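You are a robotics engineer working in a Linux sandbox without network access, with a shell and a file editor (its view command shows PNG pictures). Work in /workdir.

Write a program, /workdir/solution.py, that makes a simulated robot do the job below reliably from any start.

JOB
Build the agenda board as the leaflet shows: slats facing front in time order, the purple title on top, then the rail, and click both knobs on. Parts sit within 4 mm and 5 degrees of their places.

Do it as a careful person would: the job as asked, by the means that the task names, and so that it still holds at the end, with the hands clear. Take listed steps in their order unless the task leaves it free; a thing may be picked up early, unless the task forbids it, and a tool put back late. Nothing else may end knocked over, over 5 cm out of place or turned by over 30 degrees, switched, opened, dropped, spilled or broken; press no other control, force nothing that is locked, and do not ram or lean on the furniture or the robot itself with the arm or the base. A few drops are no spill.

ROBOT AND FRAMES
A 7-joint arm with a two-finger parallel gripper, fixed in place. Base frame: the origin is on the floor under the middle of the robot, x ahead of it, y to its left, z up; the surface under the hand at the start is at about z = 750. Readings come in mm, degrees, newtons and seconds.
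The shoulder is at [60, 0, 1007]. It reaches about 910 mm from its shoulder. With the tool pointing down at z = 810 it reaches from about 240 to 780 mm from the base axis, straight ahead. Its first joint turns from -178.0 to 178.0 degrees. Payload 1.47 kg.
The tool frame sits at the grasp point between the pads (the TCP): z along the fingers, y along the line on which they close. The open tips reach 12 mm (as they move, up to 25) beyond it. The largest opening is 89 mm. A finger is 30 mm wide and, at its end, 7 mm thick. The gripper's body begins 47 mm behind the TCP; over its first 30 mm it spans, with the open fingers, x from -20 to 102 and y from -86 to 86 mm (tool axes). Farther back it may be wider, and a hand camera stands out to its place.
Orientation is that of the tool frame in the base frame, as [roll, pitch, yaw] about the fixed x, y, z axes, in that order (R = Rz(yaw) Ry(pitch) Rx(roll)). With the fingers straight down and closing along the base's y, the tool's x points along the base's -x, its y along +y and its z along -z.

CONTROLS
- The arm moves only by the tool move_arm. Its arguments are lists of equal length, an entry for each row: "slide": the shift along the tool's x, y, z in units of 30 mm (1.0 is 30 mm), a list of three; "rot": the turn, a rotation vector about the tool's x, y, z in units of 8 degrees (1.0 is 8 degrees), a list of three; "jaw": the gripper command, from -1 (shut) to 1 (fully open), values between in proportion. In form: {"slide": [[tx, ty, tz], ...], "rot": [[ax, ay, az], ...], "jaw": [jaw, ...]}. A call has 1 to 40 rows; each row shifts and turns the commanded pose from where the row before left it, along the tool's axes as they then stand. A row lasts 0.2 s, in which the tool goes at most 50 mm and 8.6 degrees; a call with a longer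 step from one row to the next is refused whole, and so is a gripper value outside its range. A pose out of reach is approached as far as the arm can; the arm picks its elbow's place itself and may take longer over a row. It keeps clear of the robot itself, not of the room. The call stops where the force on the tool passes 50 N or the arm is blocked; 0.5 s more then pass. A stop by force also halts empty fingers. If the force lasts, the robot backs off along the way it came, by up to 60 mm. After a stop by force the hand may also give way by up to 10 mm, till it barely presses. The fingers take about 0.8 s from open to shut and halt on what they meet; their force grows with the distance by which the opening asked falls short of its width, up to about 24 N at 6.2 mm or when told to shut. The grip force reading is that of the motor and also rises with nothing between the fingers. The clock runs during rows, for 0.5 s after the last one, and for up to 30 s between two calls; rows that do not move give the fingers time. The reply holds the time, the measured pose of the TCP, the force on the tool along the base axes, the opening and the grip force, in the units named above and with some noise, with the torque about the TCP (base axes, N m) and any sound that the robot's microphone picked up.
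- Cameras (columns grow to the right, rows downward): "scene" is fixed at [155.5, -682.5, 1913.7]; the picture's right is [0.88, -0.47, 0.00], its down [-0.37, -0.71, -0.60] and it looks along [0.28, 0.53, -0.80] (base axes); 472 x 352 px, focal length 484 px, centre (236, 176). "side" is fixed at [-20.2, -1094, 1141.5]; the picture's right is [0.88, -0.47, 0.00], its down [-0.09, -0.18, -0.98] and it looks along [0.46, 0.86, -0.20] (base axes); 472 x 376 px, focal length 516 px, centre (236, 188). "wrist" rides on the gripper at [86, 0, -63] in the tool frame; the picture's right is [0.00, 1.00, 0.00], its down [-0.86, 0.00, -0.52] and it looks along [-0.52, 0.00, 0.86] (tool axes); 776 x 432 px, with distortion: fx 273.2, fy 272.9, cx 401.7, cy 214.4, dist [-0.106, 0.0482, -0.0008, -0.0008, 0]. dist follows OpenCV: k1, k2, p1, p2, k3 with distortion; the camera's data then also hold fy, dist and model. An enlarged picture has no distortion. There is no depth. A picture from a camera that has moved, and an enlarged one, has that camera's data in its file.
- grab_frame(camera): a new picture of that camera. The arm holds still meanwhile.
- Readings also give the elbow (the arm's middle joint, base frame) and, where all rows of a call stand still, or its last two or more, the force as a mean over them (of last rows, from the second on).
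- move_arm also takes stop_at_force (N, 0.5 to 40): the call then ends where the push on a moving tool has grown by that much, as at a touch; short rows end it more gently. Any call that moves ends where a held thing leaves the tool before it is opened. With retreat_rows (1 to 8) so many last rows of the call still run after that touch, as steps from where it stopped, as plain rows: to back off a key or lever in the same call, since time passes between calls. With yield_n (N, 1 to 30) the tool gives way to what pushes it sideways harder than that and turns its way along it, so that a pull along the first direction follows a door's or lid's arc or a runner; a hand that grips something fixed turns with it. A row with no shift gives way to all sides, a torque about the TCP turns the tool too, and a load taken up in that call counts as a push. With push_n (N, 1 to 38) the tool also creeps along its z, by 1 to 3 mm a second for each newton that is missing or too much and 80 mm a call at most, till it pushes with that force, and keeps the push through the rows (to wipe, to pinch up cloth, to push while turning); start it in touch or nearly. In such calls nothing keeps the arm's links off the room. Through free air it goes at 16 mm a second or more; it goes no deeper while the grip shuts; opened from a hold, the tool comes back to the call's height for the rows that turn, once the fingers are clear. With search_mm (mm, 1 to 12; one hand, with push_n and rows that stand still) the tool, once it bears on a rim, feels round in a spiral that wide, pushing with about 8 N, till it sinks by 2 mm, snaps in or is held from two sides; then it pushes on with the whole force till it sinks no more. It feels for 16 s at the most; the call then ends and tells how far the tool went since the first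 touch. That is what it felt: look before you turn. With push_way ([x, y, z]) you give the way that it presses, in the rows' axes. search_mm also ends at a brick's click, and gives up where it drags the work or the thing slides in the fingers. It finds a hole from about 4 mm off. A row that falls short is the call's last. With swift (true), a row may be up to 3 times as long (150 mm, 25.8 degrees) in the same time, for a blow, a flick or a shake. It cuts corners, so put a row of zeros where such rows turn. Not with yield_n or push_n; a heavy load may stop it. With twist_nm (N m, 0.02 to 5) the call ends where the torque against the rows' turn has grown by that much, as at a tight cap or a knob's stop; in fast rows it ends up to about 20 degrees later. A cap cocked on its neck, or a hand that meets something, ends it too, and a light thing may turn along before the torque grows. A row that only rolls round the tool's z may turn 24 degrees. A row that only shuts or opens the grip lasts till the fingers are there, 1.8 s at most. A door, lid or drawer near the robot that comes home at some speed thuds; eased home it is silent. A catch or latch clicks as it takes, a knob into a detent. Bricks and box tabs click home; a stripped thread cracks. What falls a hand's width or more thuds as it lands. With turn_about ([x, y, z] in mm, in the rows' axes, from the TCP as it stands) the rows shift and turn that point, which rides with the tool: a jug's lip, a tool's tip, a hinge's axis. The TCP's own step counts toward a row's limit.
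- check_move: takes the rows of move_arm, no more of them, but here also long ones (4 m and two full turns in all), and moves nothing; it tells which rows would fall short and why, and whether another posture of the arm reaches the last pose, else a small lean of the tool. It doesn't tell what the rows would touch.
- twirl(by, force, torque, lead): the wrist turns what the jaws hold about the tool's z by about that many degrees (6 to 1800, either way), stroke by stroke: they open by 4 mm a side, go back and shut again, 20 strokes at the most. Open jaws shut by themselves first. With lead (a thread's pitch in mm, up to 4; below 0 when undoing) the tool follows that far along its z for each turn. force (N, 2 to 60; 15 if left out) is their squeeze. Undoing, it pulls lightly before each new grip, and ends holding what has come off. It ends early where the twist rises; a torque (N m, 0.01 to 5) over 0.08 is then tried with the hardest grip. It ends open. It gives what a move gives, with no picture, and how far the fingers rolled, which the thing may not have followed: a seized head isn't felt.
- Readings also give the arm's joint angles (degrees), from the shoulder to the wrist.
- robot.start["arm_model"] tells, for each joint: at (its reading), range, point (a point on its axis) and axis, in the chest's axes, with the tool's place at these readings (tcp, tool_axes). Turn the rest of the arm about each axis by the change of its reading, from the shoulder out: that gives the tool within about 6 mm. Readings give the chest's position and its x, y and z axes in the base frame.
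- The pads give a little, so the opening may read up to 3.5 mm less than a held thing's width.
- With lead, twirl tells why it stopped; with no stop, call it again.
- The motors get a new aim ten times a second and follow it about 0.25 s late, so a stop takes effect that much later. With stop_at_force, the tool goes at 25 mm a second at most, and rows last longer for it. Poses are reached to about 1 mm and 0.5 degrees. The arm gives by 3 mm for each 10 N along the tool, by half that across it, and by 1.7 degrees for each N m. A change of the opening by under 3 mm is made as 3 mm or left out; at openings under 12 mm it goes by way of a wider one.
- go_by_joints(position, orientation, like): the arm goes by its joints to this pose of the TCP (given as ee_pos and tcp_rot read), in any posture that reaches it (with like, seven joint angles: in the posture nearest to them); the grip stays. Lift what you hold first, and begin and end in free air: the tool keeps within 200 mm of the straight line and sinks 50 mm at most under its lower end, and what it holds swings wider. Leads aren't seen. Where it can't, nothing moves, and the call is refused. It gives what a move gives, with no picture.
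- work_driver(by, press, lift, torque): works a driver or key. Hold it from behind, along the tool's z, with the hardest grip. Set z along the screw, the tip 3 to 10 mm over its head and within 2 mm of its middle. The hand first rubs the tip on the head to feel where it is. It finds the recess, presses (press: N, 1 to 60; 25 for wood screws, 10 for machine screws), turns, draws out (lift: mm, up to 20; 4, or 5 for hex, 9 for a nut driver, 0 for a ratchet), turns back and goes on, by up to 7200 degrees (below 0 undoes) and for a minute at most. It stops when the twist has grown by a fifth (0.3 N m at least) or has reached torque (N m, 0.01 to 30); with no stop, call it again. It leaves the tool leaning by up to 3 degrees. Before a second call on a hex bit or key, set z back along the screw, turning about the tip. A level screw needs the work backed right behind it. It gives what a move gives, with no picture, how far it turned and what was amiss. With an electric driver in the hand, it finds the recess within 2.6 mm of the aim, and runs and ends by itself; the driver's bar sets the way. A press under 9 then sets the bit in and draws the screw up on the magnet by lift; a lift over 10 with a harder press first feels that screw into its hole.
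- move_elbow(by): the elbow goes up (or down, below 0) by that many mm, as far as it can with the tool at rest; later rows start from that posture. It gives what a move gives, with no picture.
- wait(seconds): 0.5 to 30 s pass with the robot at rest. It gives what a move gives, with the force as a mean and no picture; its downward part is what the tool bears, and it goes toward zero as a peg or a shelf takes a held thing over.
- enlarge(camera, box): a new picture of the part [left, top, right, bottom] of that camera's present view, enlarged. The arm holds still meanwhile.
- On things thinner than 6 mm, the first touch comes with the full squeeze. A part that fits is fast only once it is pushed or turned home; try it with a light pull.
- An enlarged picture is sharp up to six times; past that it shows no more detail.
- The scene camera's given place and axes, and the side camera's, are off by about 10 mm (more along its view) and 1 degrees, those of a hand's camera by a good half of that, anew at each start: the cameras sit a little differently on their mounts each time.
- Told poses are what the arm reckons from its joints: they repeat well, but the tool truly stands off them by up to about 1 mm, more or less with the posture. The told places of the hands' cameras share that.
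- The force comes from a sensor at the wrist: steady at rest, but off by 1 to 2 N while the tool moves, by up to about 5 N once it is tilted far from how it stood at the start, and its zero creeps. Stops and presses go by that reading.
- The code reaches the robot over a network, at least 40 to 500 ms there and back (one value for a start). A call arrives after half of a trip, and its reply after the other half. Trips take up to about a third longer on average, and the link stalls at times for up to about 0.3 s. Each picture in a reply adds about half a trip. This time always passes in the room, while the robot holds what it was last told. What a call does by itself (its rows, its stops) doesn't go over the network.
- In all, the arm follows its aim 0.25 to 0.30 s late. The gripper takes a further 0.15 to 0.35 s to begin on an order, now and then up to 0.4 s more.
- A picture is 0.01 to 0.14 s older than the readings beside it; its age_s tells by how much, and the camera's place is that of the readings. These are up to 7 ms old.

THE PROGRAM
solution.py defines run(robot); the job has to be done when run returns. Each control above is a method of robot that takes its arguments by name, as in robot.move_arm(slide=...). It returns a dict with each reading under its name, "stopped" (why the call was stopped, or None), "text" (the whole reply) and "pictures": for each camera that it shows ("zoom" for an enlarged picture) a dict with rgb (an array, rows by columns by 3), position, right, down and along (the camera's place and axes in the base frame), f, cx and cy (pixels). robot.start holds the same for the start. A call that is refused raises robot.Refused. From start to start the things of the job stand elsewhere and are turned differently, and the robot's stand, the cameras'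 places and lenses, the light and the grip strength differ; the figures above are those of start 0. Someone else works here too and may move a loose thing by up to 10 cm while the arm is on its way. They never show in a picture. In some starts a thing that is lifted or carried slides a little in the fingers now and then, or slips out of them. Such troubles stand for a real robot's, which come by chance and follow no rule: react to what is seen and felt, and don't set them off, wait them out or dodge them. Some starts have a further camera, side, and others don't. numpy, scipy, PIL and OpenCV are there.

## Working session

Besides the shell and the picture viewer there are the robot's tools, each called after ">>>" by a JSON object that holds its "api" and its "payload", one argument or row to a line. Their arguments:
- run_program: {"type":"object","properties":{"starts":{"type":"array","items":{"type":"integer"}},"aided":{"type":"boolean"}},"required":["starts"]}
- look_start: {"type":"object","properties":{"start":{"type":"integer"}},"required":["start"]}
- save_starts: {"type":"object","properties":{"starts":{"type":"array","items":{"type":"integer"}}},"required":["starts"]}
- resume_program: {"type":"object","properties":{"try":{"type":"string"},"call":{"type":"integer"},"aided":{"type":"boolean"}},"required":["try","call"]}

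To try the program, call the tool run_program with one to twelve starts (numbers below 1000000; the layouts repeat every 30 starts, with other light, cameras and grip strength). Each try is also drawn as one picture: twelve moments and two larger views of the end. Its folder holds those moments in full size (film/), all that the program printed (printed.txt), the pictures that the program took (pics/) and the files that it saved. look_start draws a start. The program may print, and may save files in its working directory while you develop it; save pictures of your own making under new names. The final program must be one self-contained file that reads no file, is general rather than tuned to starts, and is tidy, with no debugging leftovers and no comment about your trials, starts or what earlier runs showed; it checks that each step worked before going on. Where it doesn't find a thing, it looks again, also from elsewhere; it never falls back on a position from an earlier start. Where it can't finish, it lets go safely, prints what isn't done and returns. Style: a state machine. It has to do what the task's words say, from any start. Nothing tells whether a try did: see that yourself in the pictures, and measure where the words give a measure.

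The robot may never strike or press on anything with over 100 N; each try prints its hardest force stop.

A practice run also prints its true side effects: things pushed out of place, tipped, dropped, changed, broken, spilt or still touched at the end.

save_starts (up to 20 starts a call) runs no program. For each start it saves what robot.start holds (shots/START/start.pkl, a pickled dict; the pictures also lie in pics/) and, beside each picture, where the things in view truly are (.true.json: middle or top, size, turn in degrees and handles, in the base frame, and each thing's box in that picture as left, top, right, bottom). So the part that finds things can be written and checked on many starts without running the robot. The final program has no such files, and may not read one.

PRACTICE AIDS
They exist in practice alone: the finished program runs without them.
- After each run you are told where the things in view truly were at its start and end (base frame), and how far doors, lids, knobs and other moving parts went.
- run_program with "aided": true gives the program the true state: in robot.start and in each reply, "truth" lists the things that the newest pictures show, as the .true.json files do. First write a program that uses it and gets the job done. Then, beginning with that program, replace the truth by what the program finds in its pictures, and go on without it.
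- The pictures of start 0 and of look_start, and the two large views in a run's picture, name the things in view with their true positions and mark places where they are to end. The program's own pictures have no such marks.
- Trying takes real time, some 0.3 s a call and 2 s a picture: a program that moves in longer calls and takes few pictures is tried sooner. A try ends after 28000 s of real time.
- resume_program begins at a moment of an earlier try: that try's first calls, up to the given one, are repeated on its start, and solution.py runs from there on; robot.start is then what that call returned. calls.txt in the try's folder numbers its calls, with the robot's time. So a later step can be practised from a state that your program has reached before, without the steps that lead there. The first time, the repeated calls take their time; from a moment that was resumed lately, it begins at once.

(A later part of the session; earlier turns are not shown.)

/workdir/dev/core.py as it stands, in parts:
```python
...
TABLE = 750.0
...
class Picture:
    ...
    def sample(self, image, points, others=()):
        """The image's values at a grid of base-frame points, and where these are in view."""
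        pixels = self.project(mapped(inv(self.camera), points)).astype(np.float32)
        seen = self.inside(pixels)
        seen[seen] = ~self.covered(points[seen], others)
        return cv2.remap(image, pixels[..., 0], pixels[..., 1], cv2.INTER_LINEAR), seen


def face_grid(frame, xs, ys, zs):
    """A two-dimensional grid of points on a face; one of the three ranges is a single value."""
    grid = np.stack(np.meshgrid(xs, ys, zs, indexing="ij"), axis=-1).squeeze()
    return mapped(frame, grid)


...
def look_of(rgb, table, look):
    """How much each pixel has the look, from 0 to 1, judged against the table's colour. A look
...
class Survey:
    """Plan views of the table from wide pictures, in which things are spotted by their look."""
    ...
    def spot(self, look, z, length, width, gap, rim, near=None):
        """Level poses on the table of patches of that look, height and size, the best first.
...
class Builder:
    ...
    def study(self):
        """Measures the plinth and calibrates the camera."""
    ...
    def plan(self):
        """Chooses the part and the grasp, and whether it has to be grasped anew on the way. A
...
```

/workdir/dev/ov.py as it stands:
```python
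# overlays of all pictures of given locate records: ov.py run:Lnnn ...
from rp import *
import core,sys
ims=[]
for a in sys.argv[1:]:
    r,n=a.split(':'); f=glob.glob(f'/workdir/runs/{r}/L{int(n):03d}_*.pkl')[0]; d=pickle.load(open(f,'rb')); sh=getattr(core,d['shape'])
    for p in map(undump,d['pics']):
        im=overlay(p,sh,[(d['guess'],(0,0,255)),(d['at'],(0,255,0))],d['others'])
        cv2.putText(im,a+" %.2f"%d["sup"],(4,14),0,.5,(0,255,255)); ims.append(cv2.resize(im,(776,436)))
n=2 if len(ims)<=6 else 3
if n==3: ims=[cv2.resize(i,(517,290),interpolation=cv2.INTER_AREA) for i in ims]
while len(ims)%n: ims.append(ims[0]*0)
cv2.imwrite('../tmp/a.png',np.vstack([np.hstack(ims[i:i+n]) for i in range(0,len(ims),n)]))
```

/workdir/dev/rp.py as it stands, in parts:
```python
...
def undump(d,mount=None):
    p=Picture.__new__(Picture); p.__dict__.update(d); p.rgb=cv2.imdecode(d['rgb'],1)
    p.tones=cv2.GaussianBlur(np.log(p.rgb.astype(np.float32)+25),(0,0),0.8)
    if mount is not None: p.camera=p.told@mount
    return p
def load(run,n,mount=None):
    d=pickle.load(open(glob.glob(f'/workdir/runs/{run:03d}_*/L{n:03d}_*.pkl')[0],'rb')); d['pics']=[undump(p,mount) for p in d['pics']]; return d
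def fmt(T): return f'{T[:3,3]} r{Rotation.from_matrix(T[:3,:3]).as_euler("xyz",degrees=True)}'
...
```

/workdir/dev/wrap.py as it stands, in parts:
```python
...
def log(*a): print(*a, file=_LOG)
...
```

View /workdir/tmp/a.png

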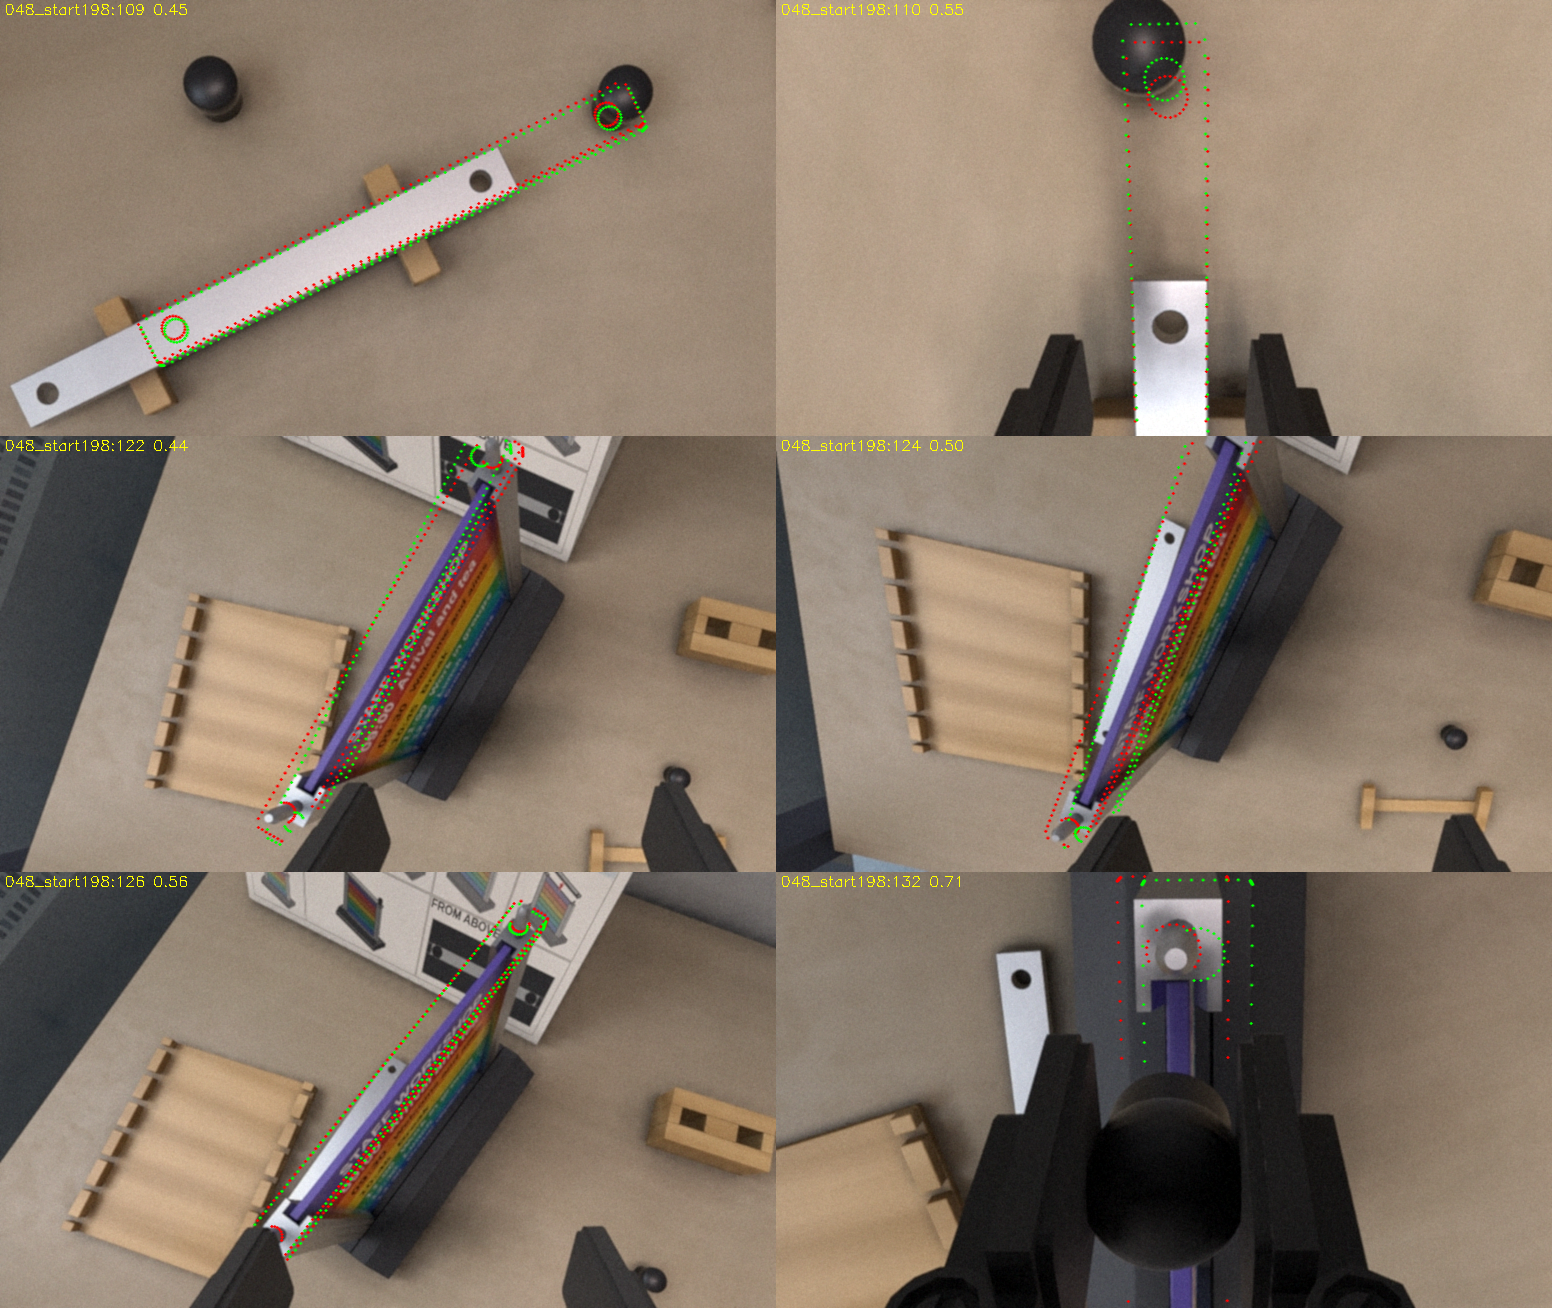

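```bash
cd /workdir; sed -n 283,296p src/b_vision.py; sed -n 1,30p src/c_survey.py; cat dev/railsup.py dev/rp.py; cat dev/wrap.py | head -120
```

```text
def print_pattern(picture, at):
    """How the print is spread along the front of a slat at that pose, as a unit vector."""
    marks, seen = print_marks(picture, at, 85, SLAT.high[1], (10, 18))
    pattern = gaussian_filter1d((marks * seen).mean(axis=1), 4)
    return unit(pattern - pattern.mean())


def lettering(pictures, at, face=SLAT_FACE, faintest=0.08):
    """From 1 if the front of a part at that pose shows print to -1 if it is blank; 0 if unseen."""
    contrast = max(print_contrast(picture, at, *face) for picture in pictures)
    return np.tanh((contrast - faintest) / 0.02) if contrast else 0.0


# -------------------------------------------------------------------------------- survey

def ramp(values, low, high):
    return np.clip((values - low) / (high - low), 0, 1).astype(np.float32)


def look_of(rgb, table, look):
    """How much each pixel has the look, from 0 to 1, judged against the table's colour. A look
    is a slat's name, "wood", "metal", "dark", "black", or "any" for all but the table."""
    soft = cv2.GaussianBlur(rgb.astype(np.float32), (0, 0), 0.7)
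    if look in SLAT_HUES:
        hue, saturation, value = cv2.split(cv2.cvtColor(soft / np.float32(table), cv2.COLOR_RGB2HSV))
        low, high = SLAT_HUES[look]
        least = {"green": 0.22, "purple": 0.28, "teal": 0.33}.get(look, 0.42)
        return (ramp(np.abs(wrapped(hue - (low + high) / 2)) - (high - low) / 2, 3, -3)
                * ramp(saturation, least - 0.07, least + 0.07) * ramp(value, 0.12, 0.3))
    red, green, blue = cv2.split(np.log((soft + 8) / np.float32(table + 8)))
    warm, bright = red - blue, (red + green + blue) / 3
    plain = ramp(np.abs(green - (red + blue) / 2), 0.25, 0.15)
    if look == "wood":
        return ramp(warm, 0.08, 0.25) * ramp(warm, 1.1, 0.8) * plain
    if look == "metal":
        return ramp(warm, -0.06, -0.22) * ramp(warm, -0.9, -0.7) * ramp(bright, -0.9, -0.6) * plain
    if look == "dark":
        return ramp(bright, -0.25, -0.6) * ramp(warm, 0.0, -0.15) * plain
    if look == "black":
        return ramp(bright, -0.55, -0.95) * ramp(warm, 0.35, 0.15)
    return np.maximum(ramp(np.abs(warm), 0.1, 0.22), ramp(bright, -0.6, -0.9))
import glob,re,numpy as np,sys,collections
S=collections.defaultdict(list)
shape=sys.argv[1]
for f in sorted(glob.glob('/workdir/runs/0*/log.txt')):
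    run=f.split('/')[-2]
    if int(run[:3])<int(sys.argv[2]): continue
    st=nm=''; best=None
    for l in open(f):
        if l.startswith('=='):
            if best: S[st].append((*best,run))
            p=l.split(); st,nm=p[1],p[2]; best=None
        m=re.match(r'  L(\d+)_%s sup ([\d.]+) d \[(.*?)\]'%shape,l)
        if m and nm==shape.lower() and (not best or float(m[2])>best[0]): best=(float(m[2]),int(m[1]),[round(float(x)) for x in m[3].split()])
for st,v in S.items():
    print(st,len(v),np.percentile([a[0] for a in v],[0,5,25,50]).round(2),' '.join(f'{a[3][:3]}/{a[3][9:]}:{a[1]}={a[0]}' for a in sorted(v)[:6]))
print(np.percentile([abs(a[2][0]) for a in S['FIND']],[50,75,90,95,100]))
from core import *
import pickle,glob,time
np.set_printoptions(precision=2,suppress=True,linewidth=200)
def undump(d,mount=None):
    p=Picture.__new__(Picture); p.__dict__.update(d); p.rgb=cv2.imdecode(d['rgb'],1)
    p.tones=cv2.GaussianBlur(np.log(p.rgb.astype(np.float32)+25),(0,0),0.8)
    if mount is not None: p.camera=p.told@mount
    return p
def load(run,n,mount=None):
    d=pickle.load(open(glob.glob(f'/workdir/runs/{run:03d}_*/L{n:03d}_*.pkl')[0],'rb')); d['pics']=[undump(p,mount) for p in d['pics']]; return d
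def fmt(T): return f'{T[:3,3]} r{Rotation.from_matrix(T[:3,:3]).as_euler("xyz",degrees=True)}'
def overlay(pic, shape, frames, others=()):
    im = pic.rgb[:, :, ::-1].copy()
    for fr, col in frames:
        s = Sight(pic, shape, fr, others)
        for u, v in pic.project(mapped(inv(pic.camera) @ fr, s.points)) if len(s.points) else ():
            cv2.circle(im, (int(u * 16), int(v * 16)), 14, col, -1, cv2.LINE_AA, 4)
    return im


# ======================= dev instrumentation =======================
import pickle as _pk, time as _time, traceback as _tb
np.set_printoptions(precision=2, suppress=True, linewidth=200)
_LOG = open('log.txt', 'w', buffering=1)
_N = dict(call=0, loc=0, pic=0, t=0.0, t0=_time.time())
def log(*a): print(*a, file=_LOG)
def _fmt(T): return f'{T[:3,3]} r{Rotation.from_matrix(T[:3,:3]).as_euler("xyz",degrees=True)}'
_SH = {id(v): k for k, v in globals().items() if isinstance(v, Shape)}
def overlay(pic, shape, frames, others=()):
    im = pic.rgb[:, :, ::-1].copy()
    for fr, col in frames:
        s = Sight(pic, shape, fr, others)
        for u, v in pic.project(mapped(inv(pic.camera) @ fr, s.points)) if len(s.points) else ():
            cv2.circle(im, (int(u * 16), int(v * 16)), 14, col, -1, cv2.LINE_AA, 4)
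    return im
def _dump(pic):
    d = dict(pic.__dict__); d.pop('tones'); d['rgb'] = cv2.imencode('.png', pic.rgb)[1]; return d
_locate = locate
def locate(pictures, shape, guess, span, sigma, others=(), pivot=None, tones=None):
    t = _time.time(); at, sup = _locate(pictures, shape, guess, span, sigma, others, pivot, tones)
    _N['loc'] += 1; n = f"L{_N['loc']:03d}_{_SH.get(id(shape))}"
    P = pivot if pivot is not None else guess @ pose(shape.middle); d = inv(P) @ at @ inv(guess) @ P
    log(f'  {n} sup {sup:.2f} d {d[:3,3]} r {turn_of(d)} at {_fmt(at)} {_time.time()-t:.1f}s')
    cv2.imwrite(n + '.jpg', overlay(pictures[0], shape, [(guess, (0, 0, 255)), (at, (0, 255, 0))], others))
    _pk.dump(dict(pics=[_dump(p) for p in pictures], shape=_SH.get(id(shape)), guess=guess, span=span, sigma=sigma, others=others, pivot=pivot,
                  tones=tones is not None, name=_B.step.name if _B.step else None, white=_B.plan_view.colour, at=at, sup=sup), open(n + '.pkl', 'wb'))
    return at, sup
_calibrate = calibrate
def calibrate(*a):
    r = _calibrate(*a); log('  calib', r[0][:3, 3], turn_of(r[0]), _fmt(r[1]), round(r[2], 2)); return r
_con = Sight.contrast
def _con2(*a):
    r = _con(*a); log('  contrast', round(float(r), 2)); return r
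Sight.contrast = _con2
_pc = print_contrast
def print_contrast(*a):
    r = _pc(*a); log('  print', round(float(r), 3)); return r
_spot = Survey.spot
def _spot2(self, *a, **k):
    t = _time.time(); r = _spot(self, *a, **k); log('  spot', a[0], ' '.join(f'({p[0,3]:.0f},{p[1,3]:.0f},{bearing(p[:3,0]):.0f})' for p in r[:5]), f'{_time.time()-t:.1f}s'); return r
Survey.spot = _spot2
_route = plan_route
def plan_route(*a, **k):
    t = _time.time(); r = _route(*a, **k)
    log('  route', None if r is None else [l[-1][:3, 3].round() for l in r], f'{_time.time()-t:.1f}s'); return r
class _Proxy:
    def __init__(s, r): s._r = r; s.start = r.start; s.Refused = r.Refused
    def __getattr__(s, n):
        f = getattr(s._r, n)
        def g(**k):
            r = f(**k); _N['call'] += 1
            for ln in r['text'].split('\n'):
                if 'leant' in ln or 'out of reach' in ln: log('   ?? text', ln[:150])
            if 'ee_pos' in r:
                _N['t'] = r['time']
                log(f"   #{_N['call']} {r['time']} {n[:4]}{len(k.get('slide',()))} {k.get('stop_at_force','')} {r['ee_pos']} {r['tcp_rot']} F{r['contact_force']} w{r['width']} j{[round(j) for j in r['joint angles']]} e{[round(j) for j in r['elbow']]} {r.get('heard','')} {(r['stopped'] or '')[:70]}")
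            else:
                p = list(r['pictures'].values())[0]; log(f"   #{_N['call']} {n} {k.get('box','')} {p['rgb'].shape} f{p['f']}")
            for t in (r.get('truth') or ()) if _N.get('truth', 1) else ():
                key = (t['name'], tuple(t['centre']), t.get('yaw'), t.get('tilt'))
                if key not in _SEEN and any(w in t['name'] for w in ('slat', 'post', 'rail', 'knob', 'plinth')): _SEEN.add(key); log('     truth', *key)
            return r
        return g
_SEEN = set()
for _s in State:
    if hasattr(Builder, _s.name.lower()):
        def _w(f, nm):
            def g(self):
                log(f"== {nm} {self.step.name if self.step else ''} call {_N['call']} real {_time.time()-_N['t0']:.0f}")
                try: r = f(self)
                except Trouble as e: log('!! TROUBLE', nm, e); raise
                if nm == 'SURVEY': _pk.dump([_dump(p) for p in self.plan_view.pictures], open(f'survey{self.surveys}.pkl', 'wb'))
                if nm == 'STUDY': _pk.dump((self.arm.mount, self.plinth, self.plan_view.colour), open('study.pkl', 'wb'))
                if nm == 'PLAN' and self.move: log('  grasp', _fmt(self.move.grasp.frame), 'lean', self.move.grasp.lean, 'direct', self.move.direct)
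                return r
            return g
        setattr(Builder, _s.name.lower(), _w(getattr(Builder, _s.name.lower()), _s.name))
def run(robot):
    global _B
    _B = Builder(_Proxy(robot))
    try: _B.run()
    except Exception: log(_tb.format_exc()); print(_tb.format_exc()[-600:])
    log('END real', round(_time.time() - _N['t0']), 'sim', _N['t'])
```

```bash
cd /workdir; cat src/a_geometry.py
```

```text
"""Builds the agenda board: two posts, seven slats, the top rail and two knobs.

Everything is found with the wrist camera: roughly by colour and outline in a plan view of
the table, then exactly by fitting the part's edges in an enlarged picture. A state machine
takes each part through FIND, PICK, CARRY, INSERT and CHECK, and goes back to FIND when a
step did not work. Lengths are mm, angles degrees, poses 4x4 matrices in the base frame.
"""
import contextlib
import enum
import functools
import itertools
from dataclasses import dataclass, replace

import cv2
import numpy as np
from numpy.linalg import inv, norm
from scipy.ndimage import gaussian_filter1d, map_coordinates
from scipy.optimize import least_squares
from scipy.spatial import ConvexHull
from scipy.spatial.transform import Rotation

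TABLE = 750.0
UP = np.array([0.0, 0.0, 1.0])
UPRIGHT = np.eye(4)
NOTHING = np.zeros((0, 4, 4))


# ------------------------------------------------------------------------------ geometry

def pose(position=(0, 0, 0), turn=(0, 0, 0)):
    """A pose from a position and a rotation vector."""
    result = np.eye(4)
    result[:3, :3] = Rotation.from_rotvec(turn, degrees=True).as_matrix()
    result[:3, 3] = position
    return result


def level(x=0.0, y=0.0, z=0.0, yaw=0.0):
    return pose((x, y, z), (0, 0, yaw))


def pitched(angle):
    return pose(turn=(0, angle, 0))


def rolled(angle):
    return pose(turn=(angle, 0, 0))


def nudge(change):
    """A pose from six numbers: three shifts and three turns."""
    return pose(change[:3], change[3:6])


def raised(frame, height):
    return level(z=height) @ frame


def mapped(frame, points):
    return np.asarray(points, float) @ frame[:3, :3].T + frame[:3, 3]


def turn_of(frame):
    return Rotation.from_matrix(frame[:3, :3]).as_rotvec(degrees=True)


def bearing(vector):
    return np.degrees(np.arctan2(vector[1], vector[0]))


def toward(angle):
    return np.array([np.cos(np.radians(angle)), np.sin(np.radians(angle)), 0.0])


def wrapped(angle):
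    return (angle + 180.0) % 360.0 - 180.0


def mean_level(frames):
    """The level pose on the table in the middle of those given."""
    mean = np.mean(frames, axis=0)
    return level(*mean[:2, 3], TABLE, bearing(mean[:3, 0]))


def difference(first, second):
    """Distance and angle between two poses."""
    step = inv(first) @ second
    return norm(step[:3, 3]), norm(turn_of(step))


def unit(vectors):
    return vectors / (norm(vectors, axis=-1, keepdims=True) + 1e-12)


def across(vectors, axes):
    """Unit vectors along the part of `vectors` that is square to the unit vectors `axes`."""
    return unit(vectors - (vectors * axes).sum(axis=-1, keepdims=True) * axes)


def box(x, y, z):
    """A box, as the matrix that maps the cube from -1 to 1 onto these three ranges."""
    ranges = np.array([x, y, z], float)
    result = np.diag([*np.ptp(ranges, axis=1) / 2, 1.0])
    result[:3, 3] = ranges.mean(axis=1)
    return result


def grown(boxes, margin):
    boxes = np.array(boxes)
    boxes[:, :3, :3] *= 1 + margin / norm(boxes[:, :3, :3], axis=1, keepdims=True)
    return boxes


def gaps(moving, fixed, ample=25.0):
    """For each row of moving boxes, its least gap to the fixed ones; `ample` at the most."""
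    extents = (np.abs(moving[..., None, :3, :3]).sum(axis=-1) + np.abs(fixed[:, :3, :3]).sum(axis=-1))
    near = (np.abs(moving[..., None, :3, 3] - fixed[:, :3, 3]) < extents + ample).all(axis=-1)
    rows, columns, partners = np.nonzero(near)
    first, second = moving[rows, columns, :3], fixed[partners, :3]
    edges = np.concatenate([first[..., :3], second[..., :3]], axis=-1)
    sides = unit(edges.transpose(0, 2, 1))
    crossed = np.cross(sides[:, :3, None], sides[:, None, 3:]).reshape(-1, 9, 3)
    axes = unit(np.concatenate([sides, crossed + 1e-6 * sides[:, :1]], axis=1))
    apart = np.abs(axes @ (first - second)[..., 3:])[..., 0] - np.abs(axes @ edges).sum(axis=-1)
    least = np.full(len(moving), ample)
    np.minimum.at(least, rows, apart.max(axis=1, initial=-np.inf))
    return least


def headroom(boxes, fixed, least):
    """The smallest rise, from `least` on, that takes the boxes clear of the fixed ones."""
    rises = least + np.arange(0.0, 200.0, 10.0)
    return rises[(gaps(np.array([raised(boxes, rise) for rise in rises]), fixed) > 5).argmax()]


def behind(boxes, eye, points):
    """Which points are in or behind one of the boxes, as seen from the eye."""
    hidden = np.zeros(len(points), bool)
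    for back in map(inv, boxes):
        start, rays = mapped(back, eye)[:, None], back[:3, :3] @ (points - eye).T + 1e-12
        low, high = (-1 - start) / rays, (1 - start) / rays
        enters = np.maximum(np.minimum(low, high).max(axis=0), 0)
        hidden |= enters < np.minimum(np.maximum(low, high).min(axis=0), 1)
    return hidden


def box_corners(x, y, z):
    return np.array(list(itertools.product(x, y, z)), float)


def lathe_corners(profile, x=0.0, facets=24):
    return np.array([radius * toward(angle) + (x, 0, z) for radius, z in profile
                     for angle in np.arange(facets) * 360.0 / facets])


class Solid:
    """A convex body: its face planes and its edges, each with the normals on both sides."""

    def __init__(self, corners):
        hull = ConvexHull(corners)
        self.corners = corners
        self.planes = np.unique(hull.equations.round(6), axis=0)
        normals = hull.equations[:, :3]
        self.edges = [(*corners[np.delete(hull.simplices[face], k)], normals[face], normals[other])
                      for face, others in enumerate(hull.neighbors)
                      for k, other in enumerate(others)
                      if other > face and normals[face] @ normals[other] < 0.9999]

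    def heights(self, points):
        return points @ self.planes[:, :3].T + self.planes[:, 3]

    def hides(self, eye, points):
        """Which points lie behind the body, as seen from the eye."""
        near, far = self.heights(eye) + 0.1, self.heights(points) + 0.1
        crossing = near / np.where(near == far, 1e-9, near - far)
        enters = np.where((near > 0) & (far <= 0), crossing, 0.0).max(axis=1)
        leaves = np.where((near <= 0) & (far > 0), crossing, 1.0).min(axis=1)
        return (enters < leaves) & ~((near > 0) & (far > 0)).any(axis=1)


class Shape:
    """Convex bodies joined to one part, with sample points along the edges that may show."""

    def __init__(self, bodies, lines=(), spacing=4.0, creases=True):
        self.solids = [Solid(corners) for corners in bodies]
        self.corners = np.vstack(bodies)
        self.low, self.high = self.corners.min(axis=0), self.corners.max(axis=0)
        self.middle = (self.low + self.high) / 2
        self.boxes = np.array([box(*zip(body.min(axis=0), body.max(axis=0))) for body in bodies])
        self.creases = creases
        groups = [self._sample(lines, spacing)] if lines else []
        for solid in self.solids:
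            samples = self._sample(solid.edges, spacing)
            for other in self.solids:
                if other is not solid:
                    samples = samples[other.heights(samples[:, 0]).max(axis=1) > 0.05]
            groups.append(samples)
        self.points, self.tangents, self.left, self.right = np.vstack(groups).transpose(1, 0, 2)

    @staticmethod
    def _sample(edges, spacing):
        samples = []
        for start, end, left, right in edges:
            length = norm(end - start)
            count = max(1, int(length / spacing), min(8, int(length / 0.8)) if length > 4 else 0)
            for share in (np.arange(count) + 1) / (count + 1):
                samples.append([start + share * (end - start), (end - start) / length, left, right])
        return np.array(samples)

    def showing(self, eye):
        """Which samples lie on the outline or on a clearly seen crease."""
        rays = eye - self.points
        rays /= norm(rays, axis=1, keepdims=True)
        left, right = (rays * self.left).sum(axis=1), (rays * self.right).sum(axis=1)
        shown = (left > 0) != (right > 0)
        if self.creases:
            sharp = (self.left * self.right).sum(axis=1) < 0.5
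            shown |= sharp & (np.minimum(left, right) > 0.15)
        for solid in self.solids:
            shown[shown] &= ~solid.hides(eye, self.points[shown])
        return shown

    def stance(self, attitude):
        """The pose in which the shape lies on the ground in that attitude, over the origin."""
        x, y, _ = mapped(attitude, self.middle)
        return level(-x, -y, -mapped(attitude, self.corners)[:, 2].min()) @ attitude

    def centre(self, at):
        """The level pose in the middle of the shape at `at`, x along its longest level extent."""
        extents = at[:2, :3] * (self.high - self.low)
        return level(*mapped(at, self.middle), bearing(extents[:, norm(extents, axis=0).argmax()]))

    def heights(self, at):
        """The lowest and the highest level of the shape at `at`."""
        levels = mapped(at, self.corners)[:, 2]
        return levels.min(), levels.max()


# ------------------------------------------------------------------------------- the kit
# Each part has its origin in the middle of its underside, x along it and its front at -y.

PLINTH_HEIGHT = 36.0
SOCKET_X, SOCKET_FLOOR = 106.0, 7.5
POST_HEIGHT, PIN_HEIGHT, PIN_X = 198.0, 18.0, -4.0
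POST_TOP = SOCKET_FLOOR + POST_HEIGHT
HOLE_X = SOCKET_X - PIN_X
POST_SEATS = [level(SOCKET_X, 0, SOCKET_FLOOR, 180), level(-SOCKET_X, 0, SOCKET_FLOOR, 0)]
SLAT_HEIGHT, RAIL_HEIGHT, KNOB_HEIGHT = 24.0, 8.0, 26.0
BLOCK_SOCKET_X, HOLDER_FLOOR, SLOT_DEPTH, REST_HEIGHT = 30.0, 6.0, 9.0, 14.0

# The slats from the bottom up, as the leaflet shows them, with the range of their hues when
# the table's colour is taken for white.
SLAT_HUES = {"blue": (212, 234), "teal": (172, 208), "green": (85, 170), "yellow": (42, 72),
             "orange": (15, 39), "red": (-20, 13), "purple": (236, 285)}


def groove_lip(side):
    section = [(2.9, 0), (9, 0), (9, POST_HEIGHT), (5.9, POST_HEIGHT), (2.9, POST_HEIGHT - 6)]
    return np.array([(x, side * y, z) for x in (5, 12) for y, z in section], float)


def hole_rim(x, radius, z):
    ring = lathe_corners([(radius, z)], x)
    return [(start, end, UP, -UP) for start, end in zip(ring, np.roll(ring, 1, axis=0))]


PLINTH = Shape([np.vstack([box_corners((-135, 135), (-55, 55), (2.7, 20)),
                           box_corners((-135, 135), (-28, 28), (PLINTH_HEIGHT,))])], creases=False)
POST = Shape([box_corners((-12, 5), (-9, 9), (0, POST_HEIGHT)), groove_lip(1), groove_lip(-1),
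              lathe_corners([(4, POST_HEIGHT), (4, POST_HEIGHT + 13),
                             (2, POST_HEIGHT + PIN_HEIGHT)], PIN_X, 12)], spacing=5.0)
SLAT = Shape([box_corners((-100, 100), (-2.5, 2.5), (0, SLAT_HEIGHT))])
RAIL = Shape([box_corners((-123.75, 123.75), (-10.75, 10.75), (0, RAIL_HEIGHT))],    # halfway up its bevel
             hole_rim(HOLE_X, 5.35, RAIL_HEIGHT) + hole_rim(-HOLE_X, 5.35, RAIL_HEIGHT))
KNOB = Shape([lathe_corners([(11, 0), (11, 14)]),
              lathe_corners([(11, 13), (12.5, 16), (12.5, 21), (7, KNOB_HEIGHT)])], creases=False)

# Where the print is on a front face: its half length, the face's depth, and its range of heights.
PLINTH_FACE, SLAT_FACE = (80, PLINTH.high[1], (4, 16)), (70, SLAT.high[1], (6, 18))

FLAT_SLATS = [SLAT.stance(rolled(angle)) for angle in (90, -90)]
UPENDED_SLAT = SLAT.stance(rolled(180))
LYING_POSTS = [POST.stance(pitched(90) @ level(yaw=angle)) for angle in (0, 90, 180, 270)]
LYING_KNOB, TIPPED_KNOB, UPENDED_KNOB = [KNOB.stance(pitched(angle)) for angle in (82, 145, 180)]
```

```bash
cd /workdir/dev; cat > r1.py <<'E'
from rp import *
import sys
run=sys.argv[1]
mount,plinth,col=pickle.load(open(f'/workdir/runs/{run}/study.pkl','rb'))
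pics=[undump(p,mount) for p in pickle.load(open(f'/workdir/runs/{run}/survey1.pkl','rb'))]
S=Survey(pics)
m,_=S.plan('metal',TABLE+22); a,_=S.plan('any',TABLE+22)
out=[cv2.cvtColor(np.uint8(255*x),cv2.COLOR_GRAY2BGR) for x in (m,a)]
out=cv2.resize(np.hstack(out),None,fx=1.6,fy=1.6)
top=np.hstack([p.rgb[:,:,::-1] for p in pics[:2]])
out=cv2.copyMakeBorder(out,0,0,0,top.shape[1]-out.shape[1],0)
cv2.imwrite('../tmp/a.png',np.vstack([top,out]))
print([fmt(x) for x in S.spot('metal',TABLE+22,248,22,5,10)[:4]])
E
timeout 100 python3 r1.py 048_start198
```

```text
['[483.92 -15.19 750.  ] r[  0.     0.   106.27]', '[ 511.38 -110.68  750.  ] r[  0.     0.   108.58]', '[495.12 510.79 750.  ] r[ 0.    0.   94.72]', '[599.72 518.06 750.  ] r[ 0.    0.   97.03]']
```

View /workdir/tmp/a.png

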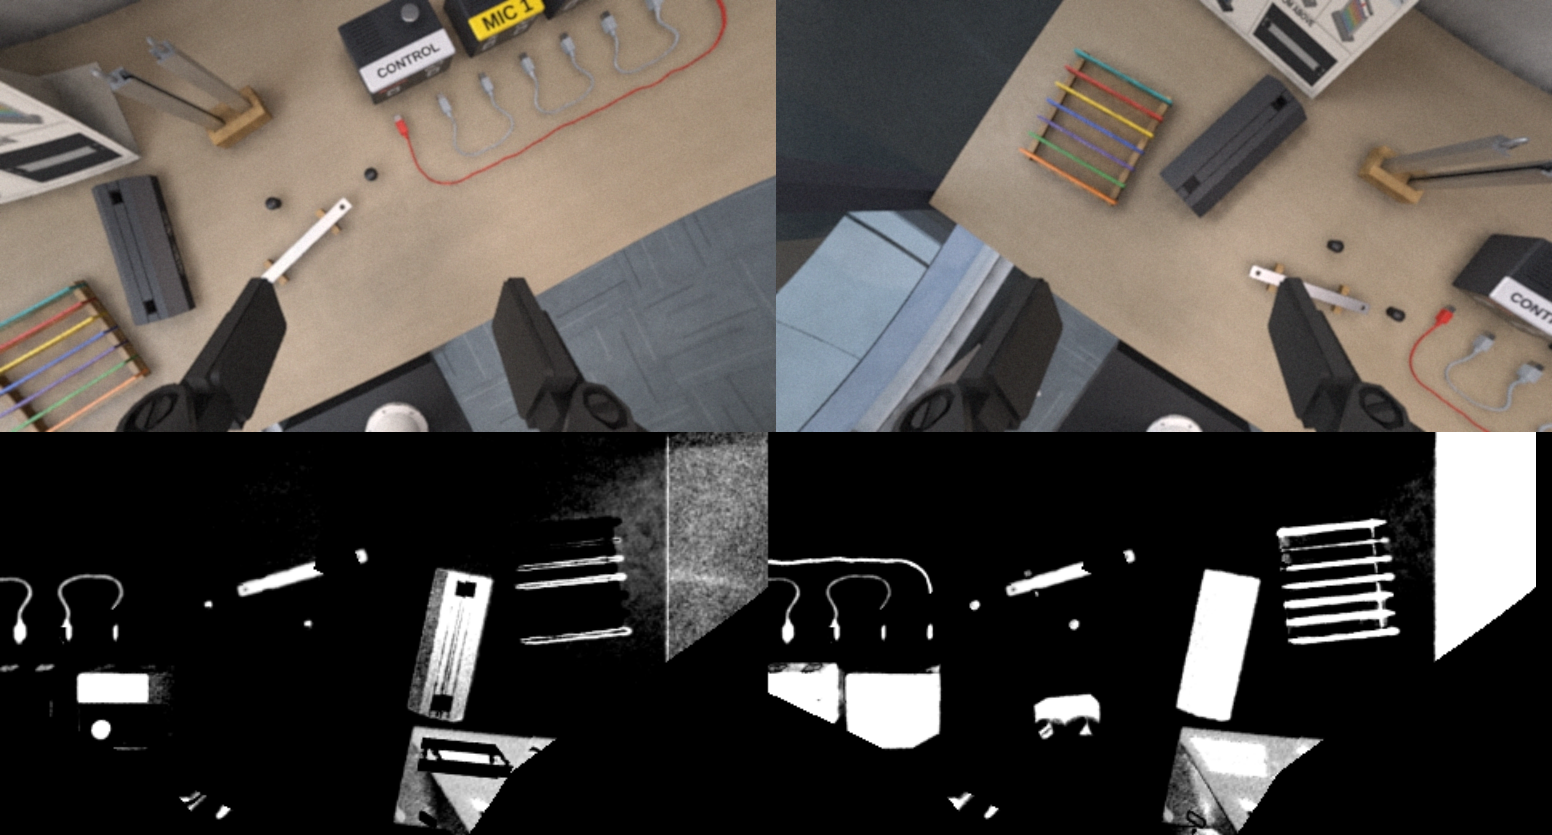

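```bash
cd /workdir/dev; cat > r2.py <<'E'
from rp import *
import sys,re,collections
S=collections.defaultdict(list)
for f in sorted(glob.glob('/workdir/runs/0*/log.txt')):
    run=f.split('/')[-2]
    if int(run[:3])<int(sys.argv[1]): continue
    st=nm=''
    for l in open(f):
        if l.startswith('=='):
            p=l.split(); st,nm=p[1],p[2]
        m=re.match(r'  L(\d+)_RAIL sup ([\d.]+)',l)
        if m and float(m[2])>0.4:
            fn=f'/workdir/runs/{run}/L{m[1]}_RAIL.pkl'
            try: d=pickle.load(open(fn,'rb'))
            except FileNotFoundError: continue
            p=undump(d['pics'][-1]); at=d['at']
            if at[2,2]<.7: continue
            grid=face_grid(at,np.arange(-120,121,2.),(-8.,-7,7,8) ,[8.])
            grid2=face_grid(at,np.arange(-100,101,2.),np.arange(-8,8.1,2) ,[8.])
            out=[]
            for g in (grid,grid2):
                v,seen=p.sample(look_of(p.rgb,d['white'],'metal'),g,d['others'])
                out.append(round(float(v[seen].mean()),2) if seen.any() else -1)
            S[st+nm].append((*out,float(m[2]),run[:3]+'/'+run[9:]+':'+m[1]))
for k,v in S.items():
    print(k,len(v),np.percentile([a[0] for a in v],[5,25,50]).round(2),sorted(v)[:7])
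E
timeout 550 python3 r2.py 36; cat > r3.py <<'E'
import glob,re,numpy as np
v=[]
for f in sorted(glob.glob('/workdir/runs/0*/log.txt')):
    run=f.split('/')[-2]
    if int(run[:3])<30: continue
    st='';first=True
    for l in open(f):
        if l.startswith('=='): st=l.split()[1]; first=True
        m=re.match(r'  L(\d+)_SLAT sup ([\d.]+) d \[(.*?)\]',l)
        if m and st=='FIND' and first:
            first=False; v.append((abs(float(m[3].split()[0])),float(m[2]),run,m[1]))
print(len(v),np.percentile([a[0] for a in v],[50,90,99,100]),np.percentile([a[1] for a in v],[1,2,5,25,50]))
print(sorted(v)[-12:]); print(sorted(v,key=lambda a:a[1])[:25])
E
python3 r3.py
```

```text
FINDrail 61 [0.91 1.   1.  ] [(0.67, 0.66, 0.65, '042/150:083'), (0.76, 0.77, 0.45, '048/198:109'), (0.77, 0.75, 0.76, '042/153:087'), (0.91, 0.91, 0.92, '045/185:083'), (0.93, 0.93, 0.92, '044/180:182'), (0.95, 0.96, 0.9, '043/161:081'), (0.96, 0.96, 0.91, '044/177:081')]
PICKrail 53 [0.82 0.98 1.  ] [(0.45, 0.47, 0.55, '048/198:110'), (0.67, 0.72, 0.86, '042/150:084'), (0.78, 0.77, 0.77, '042/153:088'), (0.84, 0.8, 0.99, '044/175:345'), (0.84, 0.81, 0.97, '045/175:107'), (0.85, 0.84, 1.0, '045/185:084'), (0.88, 0.85, 0.99, '044/171:090')]
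GAUGErail 75 [0.76 0.94 0.97] [(0.35, 0.43, 0.46, '048/198:112'), (0.35, 0.43, 0.47, '048/198:111'), (0.35, 0.43, 0.48, '048/198:113'), (0.75, 0.76, 0.86, '042/153:089'), (0.76, 0.73, 1.0, '044/171:091'), (0.77, 0.74, 0.99, '045/175:108'), (0.77, 0.74, 1.0, '044/175:346')]
INSERTrail 61 [0.68 0.86 0.92] [(0.3, 0.36, 0.51, '048/198:114'), (0.31, 0.37, 0.52, '048/198:116'), (0.31, 0.41, 0.64, '048/198:115'), (0.68, 0.65, 0.86, '042/153:090'), (0.75, 0.72, 0.98, '042/156:091'), (0.76, 0.65, 0.93, '044/179:093'), (0.77, 0.74, 0.96, '043/164:088')]
RELEASErail 50 [0.69 0.82 0.9 ] [(0.52, 0.49, 0.62, '048/198:119'), (0.53, 0.5, 0.55, '048/198:118'), (0.67, 0.62, 0.95, '042/153:092'), (0.72, 0.65, 0.99, '044/179:095'), (0.72, 0.68, 0.99, '042/156:093'), (0.76, 0.73, 0.95, '043/164:090'), (0.77, 0.74, 0.9, '043/160:159')]
CHECKrail 51 [0.73 1.   1.  ] [(0.19, 0.19, 0.44, '048/198:122'), (0.45, 0.4, 0.5, '048/198:124'), (0.64, 0.45, 0.56, '048/198:126'), (0.81, 0.79, 0.88, '042/150:090'), (0.91, 0.9, 0.95, '044/180:189'), (0.92, 0.91, 0.91, '042/156:095'), (0.94, 0.94, 0.97, '043/161:088')]
INSERTknob 97 [0.83 0.96 1.  ] [(0.1, 0.03, 0.71, '048/198:132'), (0.65, 0.47, 0.44, '048/198:165'), (0.69, 0.67, 0.79, '042/153:115'), (0.81, 0.41, 0.94, '043/168:107'), (0.83, 0.55, 1.0, '043/164:101'), (0.83, 0.6, 0.9, '044/179:106'), (0.84, 0.96, 0.81, '042/150:097')]
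1028 [ 1.91  10.733 21.233 34.09 ] [0.   0.   0.   0.73 0.95]
[(21.16, 0.97, '030_start122', '056'), (21.26, 0.98, '035_start145', '064'), (21.71, 0.9, '030_start138', '062'), (21.81, 0.97, '035_start134', '056'), (21.96, 0.98, '044_start173', '500'), (21.97, 0.98, '043_start168', '058'), (22.06, 0.98, '045_start183', '054'), (22.38, 0.98, '044_start173', '530'), (22.49, 0.98, '043_start164', '054'), (22.69, 0.92, '042_start153', '056'), (30.91, 0.52, '044_start179', '061'), (34.09, 0.29, '042_start158', '067')]
[(0.0, 0.0, '032_start10', '067'), (0.0, 0.0, '032_start17', '036'), (0.0, 0.0, '032_start17', '105'), (0.0, 0.0, '032_start17', '134'), (0.0, 0.0, '032_start17', '154'), (0.0, 0.0, '032_start17', '176'), (0.0, 0.0, '032_start17', '198'), (0.0, 0.0, '032_start17', '220'), (0.0, 0.0, '032_start17', '242'), (0.0, 0.0, '032_start17', '267'), (0.0, 0.0, '032_start2', '218'), (0.0, 0.0, '032_start2', '253'), (0.0, 0.0, '032_start20', '065'), (0.0, 0.0, '032_start20', '107'), (0.0, 0.0, '032_start20', '130'), (0.0, 0.0, '032_start20', '149'), (0.0, 0.0, '032_start27', '162'), (0.0, 0.0, '032_start9', '131'), (0.0, 0.0, '032_start9', '164'), (0.0, 0.0, '032_start9', '206'), (0.0, 0.0, '032_start9', '227'), (0.0, 0.0, '032_start9', '249'), (0.0, 0.0, '033_start10', '071'), (0.0, 0.0, '033_start14', '130'), (0.0, 0.0, '033_start17', '034')]
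```

```bash
cd /workdir/dev; timeout 100 python3 ov.py 042_start150:83 042_start153:87 042_start153:90 044_start179:61
```

```text
(no output)
```

View /workdir/tmp/a.png

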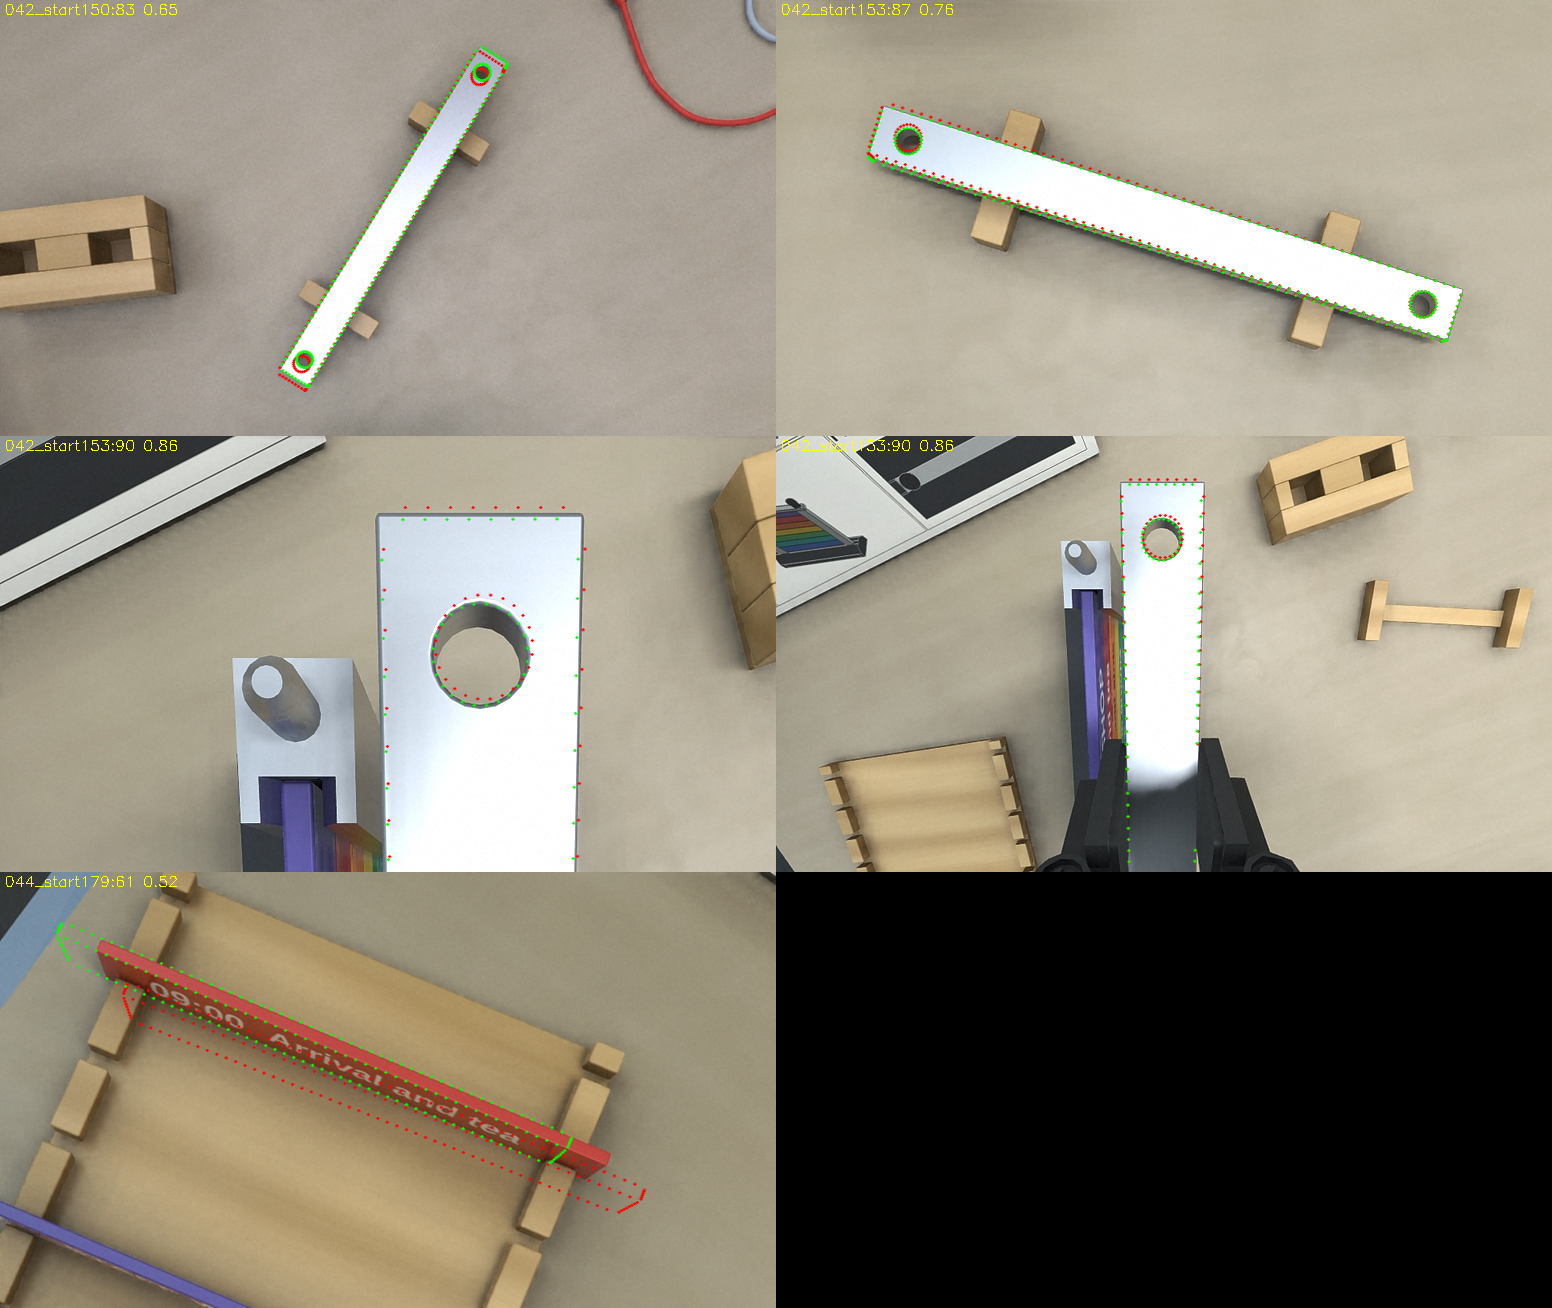

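```bash
cd /workdir/dev; grep -n -A22 'L061_SLAT' ../runs/044_start179/log.txt | grep -v '   #' | cut -c1-150; cat > r2.py <<'E'
from rp import *
import sys,re,collections
S=collections.defaultdict(list)
for f in sorted(glob.glob('/workdir/runs/0*/log.txt')):
    run=f.split('/')[-2]
    if int(run[:3])<int(sys.argv[1]): continue
    st=nm=''
    for l in open(f):
        if l.startswith('=='):
            p=l.split(); st,nm=p[1],p[2]
        m=re.match(r'  L(\d+)_RAIL sup ([\d.]+)',l)
        if m and float(m[2])>0.4 and st in('FIND','PICK','CHECK') :
            fn=f'/workdir/runs/{run}/L{m[1]}_RAIL.pkl'
            try: d=pickle.load(open(fn,'rb'))
            except FileNotFoundError: continue
            p=undump(d['pics'][-1]); at=d['at']
            g=face_grid(at,np.arange(-100,101,2.),np.arange(-8,8.1,1) ,[8.])
            v,seen=p.sample(p.tones,g,d['others']); ok=seen.all(axis=1)
            e=np.median(np.ptp(v,axis=1).max(axis=-1)[ok]) if ok.any() else -1
            S[st+nm].append((round(float(e),2),int(ok.sum()),float(m[2]),round(at[2,2],1),run[:3]+'/'+run[9:]+':'+m[1]))
for k,v in S.items():
    print(k,len(v),np.percentile([a[0] for a in v],[0,50,75,95]).round(2),sorted(v)[::-1][:9])
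E
timeout 550 python3 r2.py 30; python3 - <<'E'
import glob,re,numpy as np,collections
S=collections.defaultdict(list)
for f in sorted(glob.glob('/workdir/runs/0*/log.txt')):
    run=f.split('/')[-2]
    if int(run[:3])<42 or int(run[:3])==46: continue
    st=''
    for l in open(f):
        if l.startswith('=='): st=l.split()[1]
        m=re.match(r'  L(\d+)_SLAT sup ([\d.]+) d \[(.*?)\]',l)
        if m and float(m[2])>.3 and st in('FIND','PICK','CHECK'): S[st].append((float(m[2]),run[:3]+'/'+run[9:]+':'+m[1]))
for k,v in S.items(): print(k,len(v),np.percentile([a[0] for a in v],[1,5,25,50]),sorted(v)[:10])
E
```

```text
376:  L061_SLAT sup 0.52 d [-30.91   9.95  -0.15] r [ 0.06  0.   -1.21] at [621.33 374.34 755.85] r[  0.06   0.   -78.08] 1.3s
377-  contrast 0.11
378-  route [array([ 491.,  221., 1034.])] 0.0s
381-  L062_SLAT sup 0.43 d [-41.59   8.27  -0.02] r [ 0.01  0.   -1.25] at [635.66 305.47 755.98] r[  0.01   0.   -78.12] 0.6s
382-  route [array([ 457.,  369., 1035.])] 0.0s
385-  L063_SLAT sup 0.46 d [49.37  9.72 -0.09] r [ 0.08  0.   -1.21] at [620.95 374.98 755.91] r[  0.08   0.   -78.07] 0.7s
386-  contrast 0.12
387-!! TROUBLE FIND the orange was not found
388-== RECOVER orange call 189 real 408
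389-== SURVEY orange call 189 real 408
390-  route [array([ 521., -305., 1164.])] 0.0s
393-  route [array([ 357.,   26., 1162.])] 0.0s
396-  route [array([ 523.,  370., 1164.])] 0.0s
FINDrail 112 [-1.    0.04  0.05  0.07] [(0.58, 80, 0.54, np.float64(0.1), '042/159:104'), (0.53, 101, 0.47, np.float64(-0.2), '035/148:126'), (0.09, 101, 0.51, np.float64(1.0), '035/148:103'), (0.09, 101, 0.46, np.float64(1.0), '035/148:101'), (0.07, 101, 0.92, np.float64(1.0), '045/190:087'), (0.07, 101, 0.92, np.float64(1.0), '044/172:081'), (0.07, 101, 0.89, np.float64(1.0), '043/165:112'), (0.06, 101, 0.93, np.float64(1.0), '045/186:143'), (0.06, 101, 0.92, np.float64(1.0), '045/192:081')]
PICKrail 77 [0.05 0.17 0.21 0.29] [(0.32, 46, 0.96, np.float64(1.0), '030/136:097'), (0.31, 47, 1.0, np.float64(1.0), '043/165:113'), (0.3, 46, 0.68, np.float64(1.0), '035/143:101'), (0.3, 45, 1.0, np.float64(1.0), '044/179:091'), (0.29, 46, 0.87, np.float64(1.0), '035/140:108'), (0.29, 45, 0.99, np.float64(1.0), '044/171:090'), (0.28, 46, 0.89, np.float64(1.0), '030/138:102'), (0.25, 46, 0.71, np.float64(1.0), '035/142:084'), (0.25, 45, 1.0, np.float64(1.0), '043/162:130')]
CHECKrail 73 [0.01 0.03 0.05 0.1 ] [(1.14, 94, 0.5, np.float64(1.0), '048/198:124'), (0.86, 101, 0.56, np.float64(1.0), '048/198:126'), (0.79, 100, 0.44, np.float64(1.0), '048/198:122'), (0.11, 101, 0.73, np.float64(1.0), '030/119:125'), (0.09, 101, 0.92, np.float64(1.0), '030/114:092'), (0.09, 101, 0.91, np.float64(1.0), '044/179:097'), (0.08, 101, 0.97, np.float64(1.0), '035/134:096'), (0.08, 101, 0.91, np.float64(1.0), '044/174:094'), (0.08, 101, 0.86, np.float64(1.0), '045/185:090')]
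FIND 1090 [0.3289 0.36   0.58   0.81  ] [(0.31, '044/175:152'), (0.31, '044/175:158'), (0.31, '044/175:159'), (0.31, '044/175:224'), (0.31, '045/186:119'), (0.31, '045/188:133'), (0.32, '042/141:123'), (0.32, '043/160:069'), (0.32, '043/160:106'), (0.32, '044/175:190')]
PICK 396 [0.6275 0.795  0.93   0.99  ] [(0.5, '042/141:173'), (0.52, '045/187:090'), (0.53, '045/187:124'), (0.58, '043/163:111'), (0.63, '044/175:268'), (0.66, '048/198:032'), (0.68, '045/184:069'), (0.7, '045/187:097'), (0.72, '044/178:104'), (0.73, '044/175:298')]
CHECK 343 [0.6384 0.811  0.98   0.99  ] [(0.52, '045/185:072'), (0.53, '045/186:130'), (0.63, '042/156:075'), (0.63, '045/185:051'), (0.65, '045/185:058'), (0.65, '045/185:079'), (0.69, '042/156:063'), (0.7, '045/183:074'), (0.7, '045/186:103'), (0.7, '045/189:076')]
```

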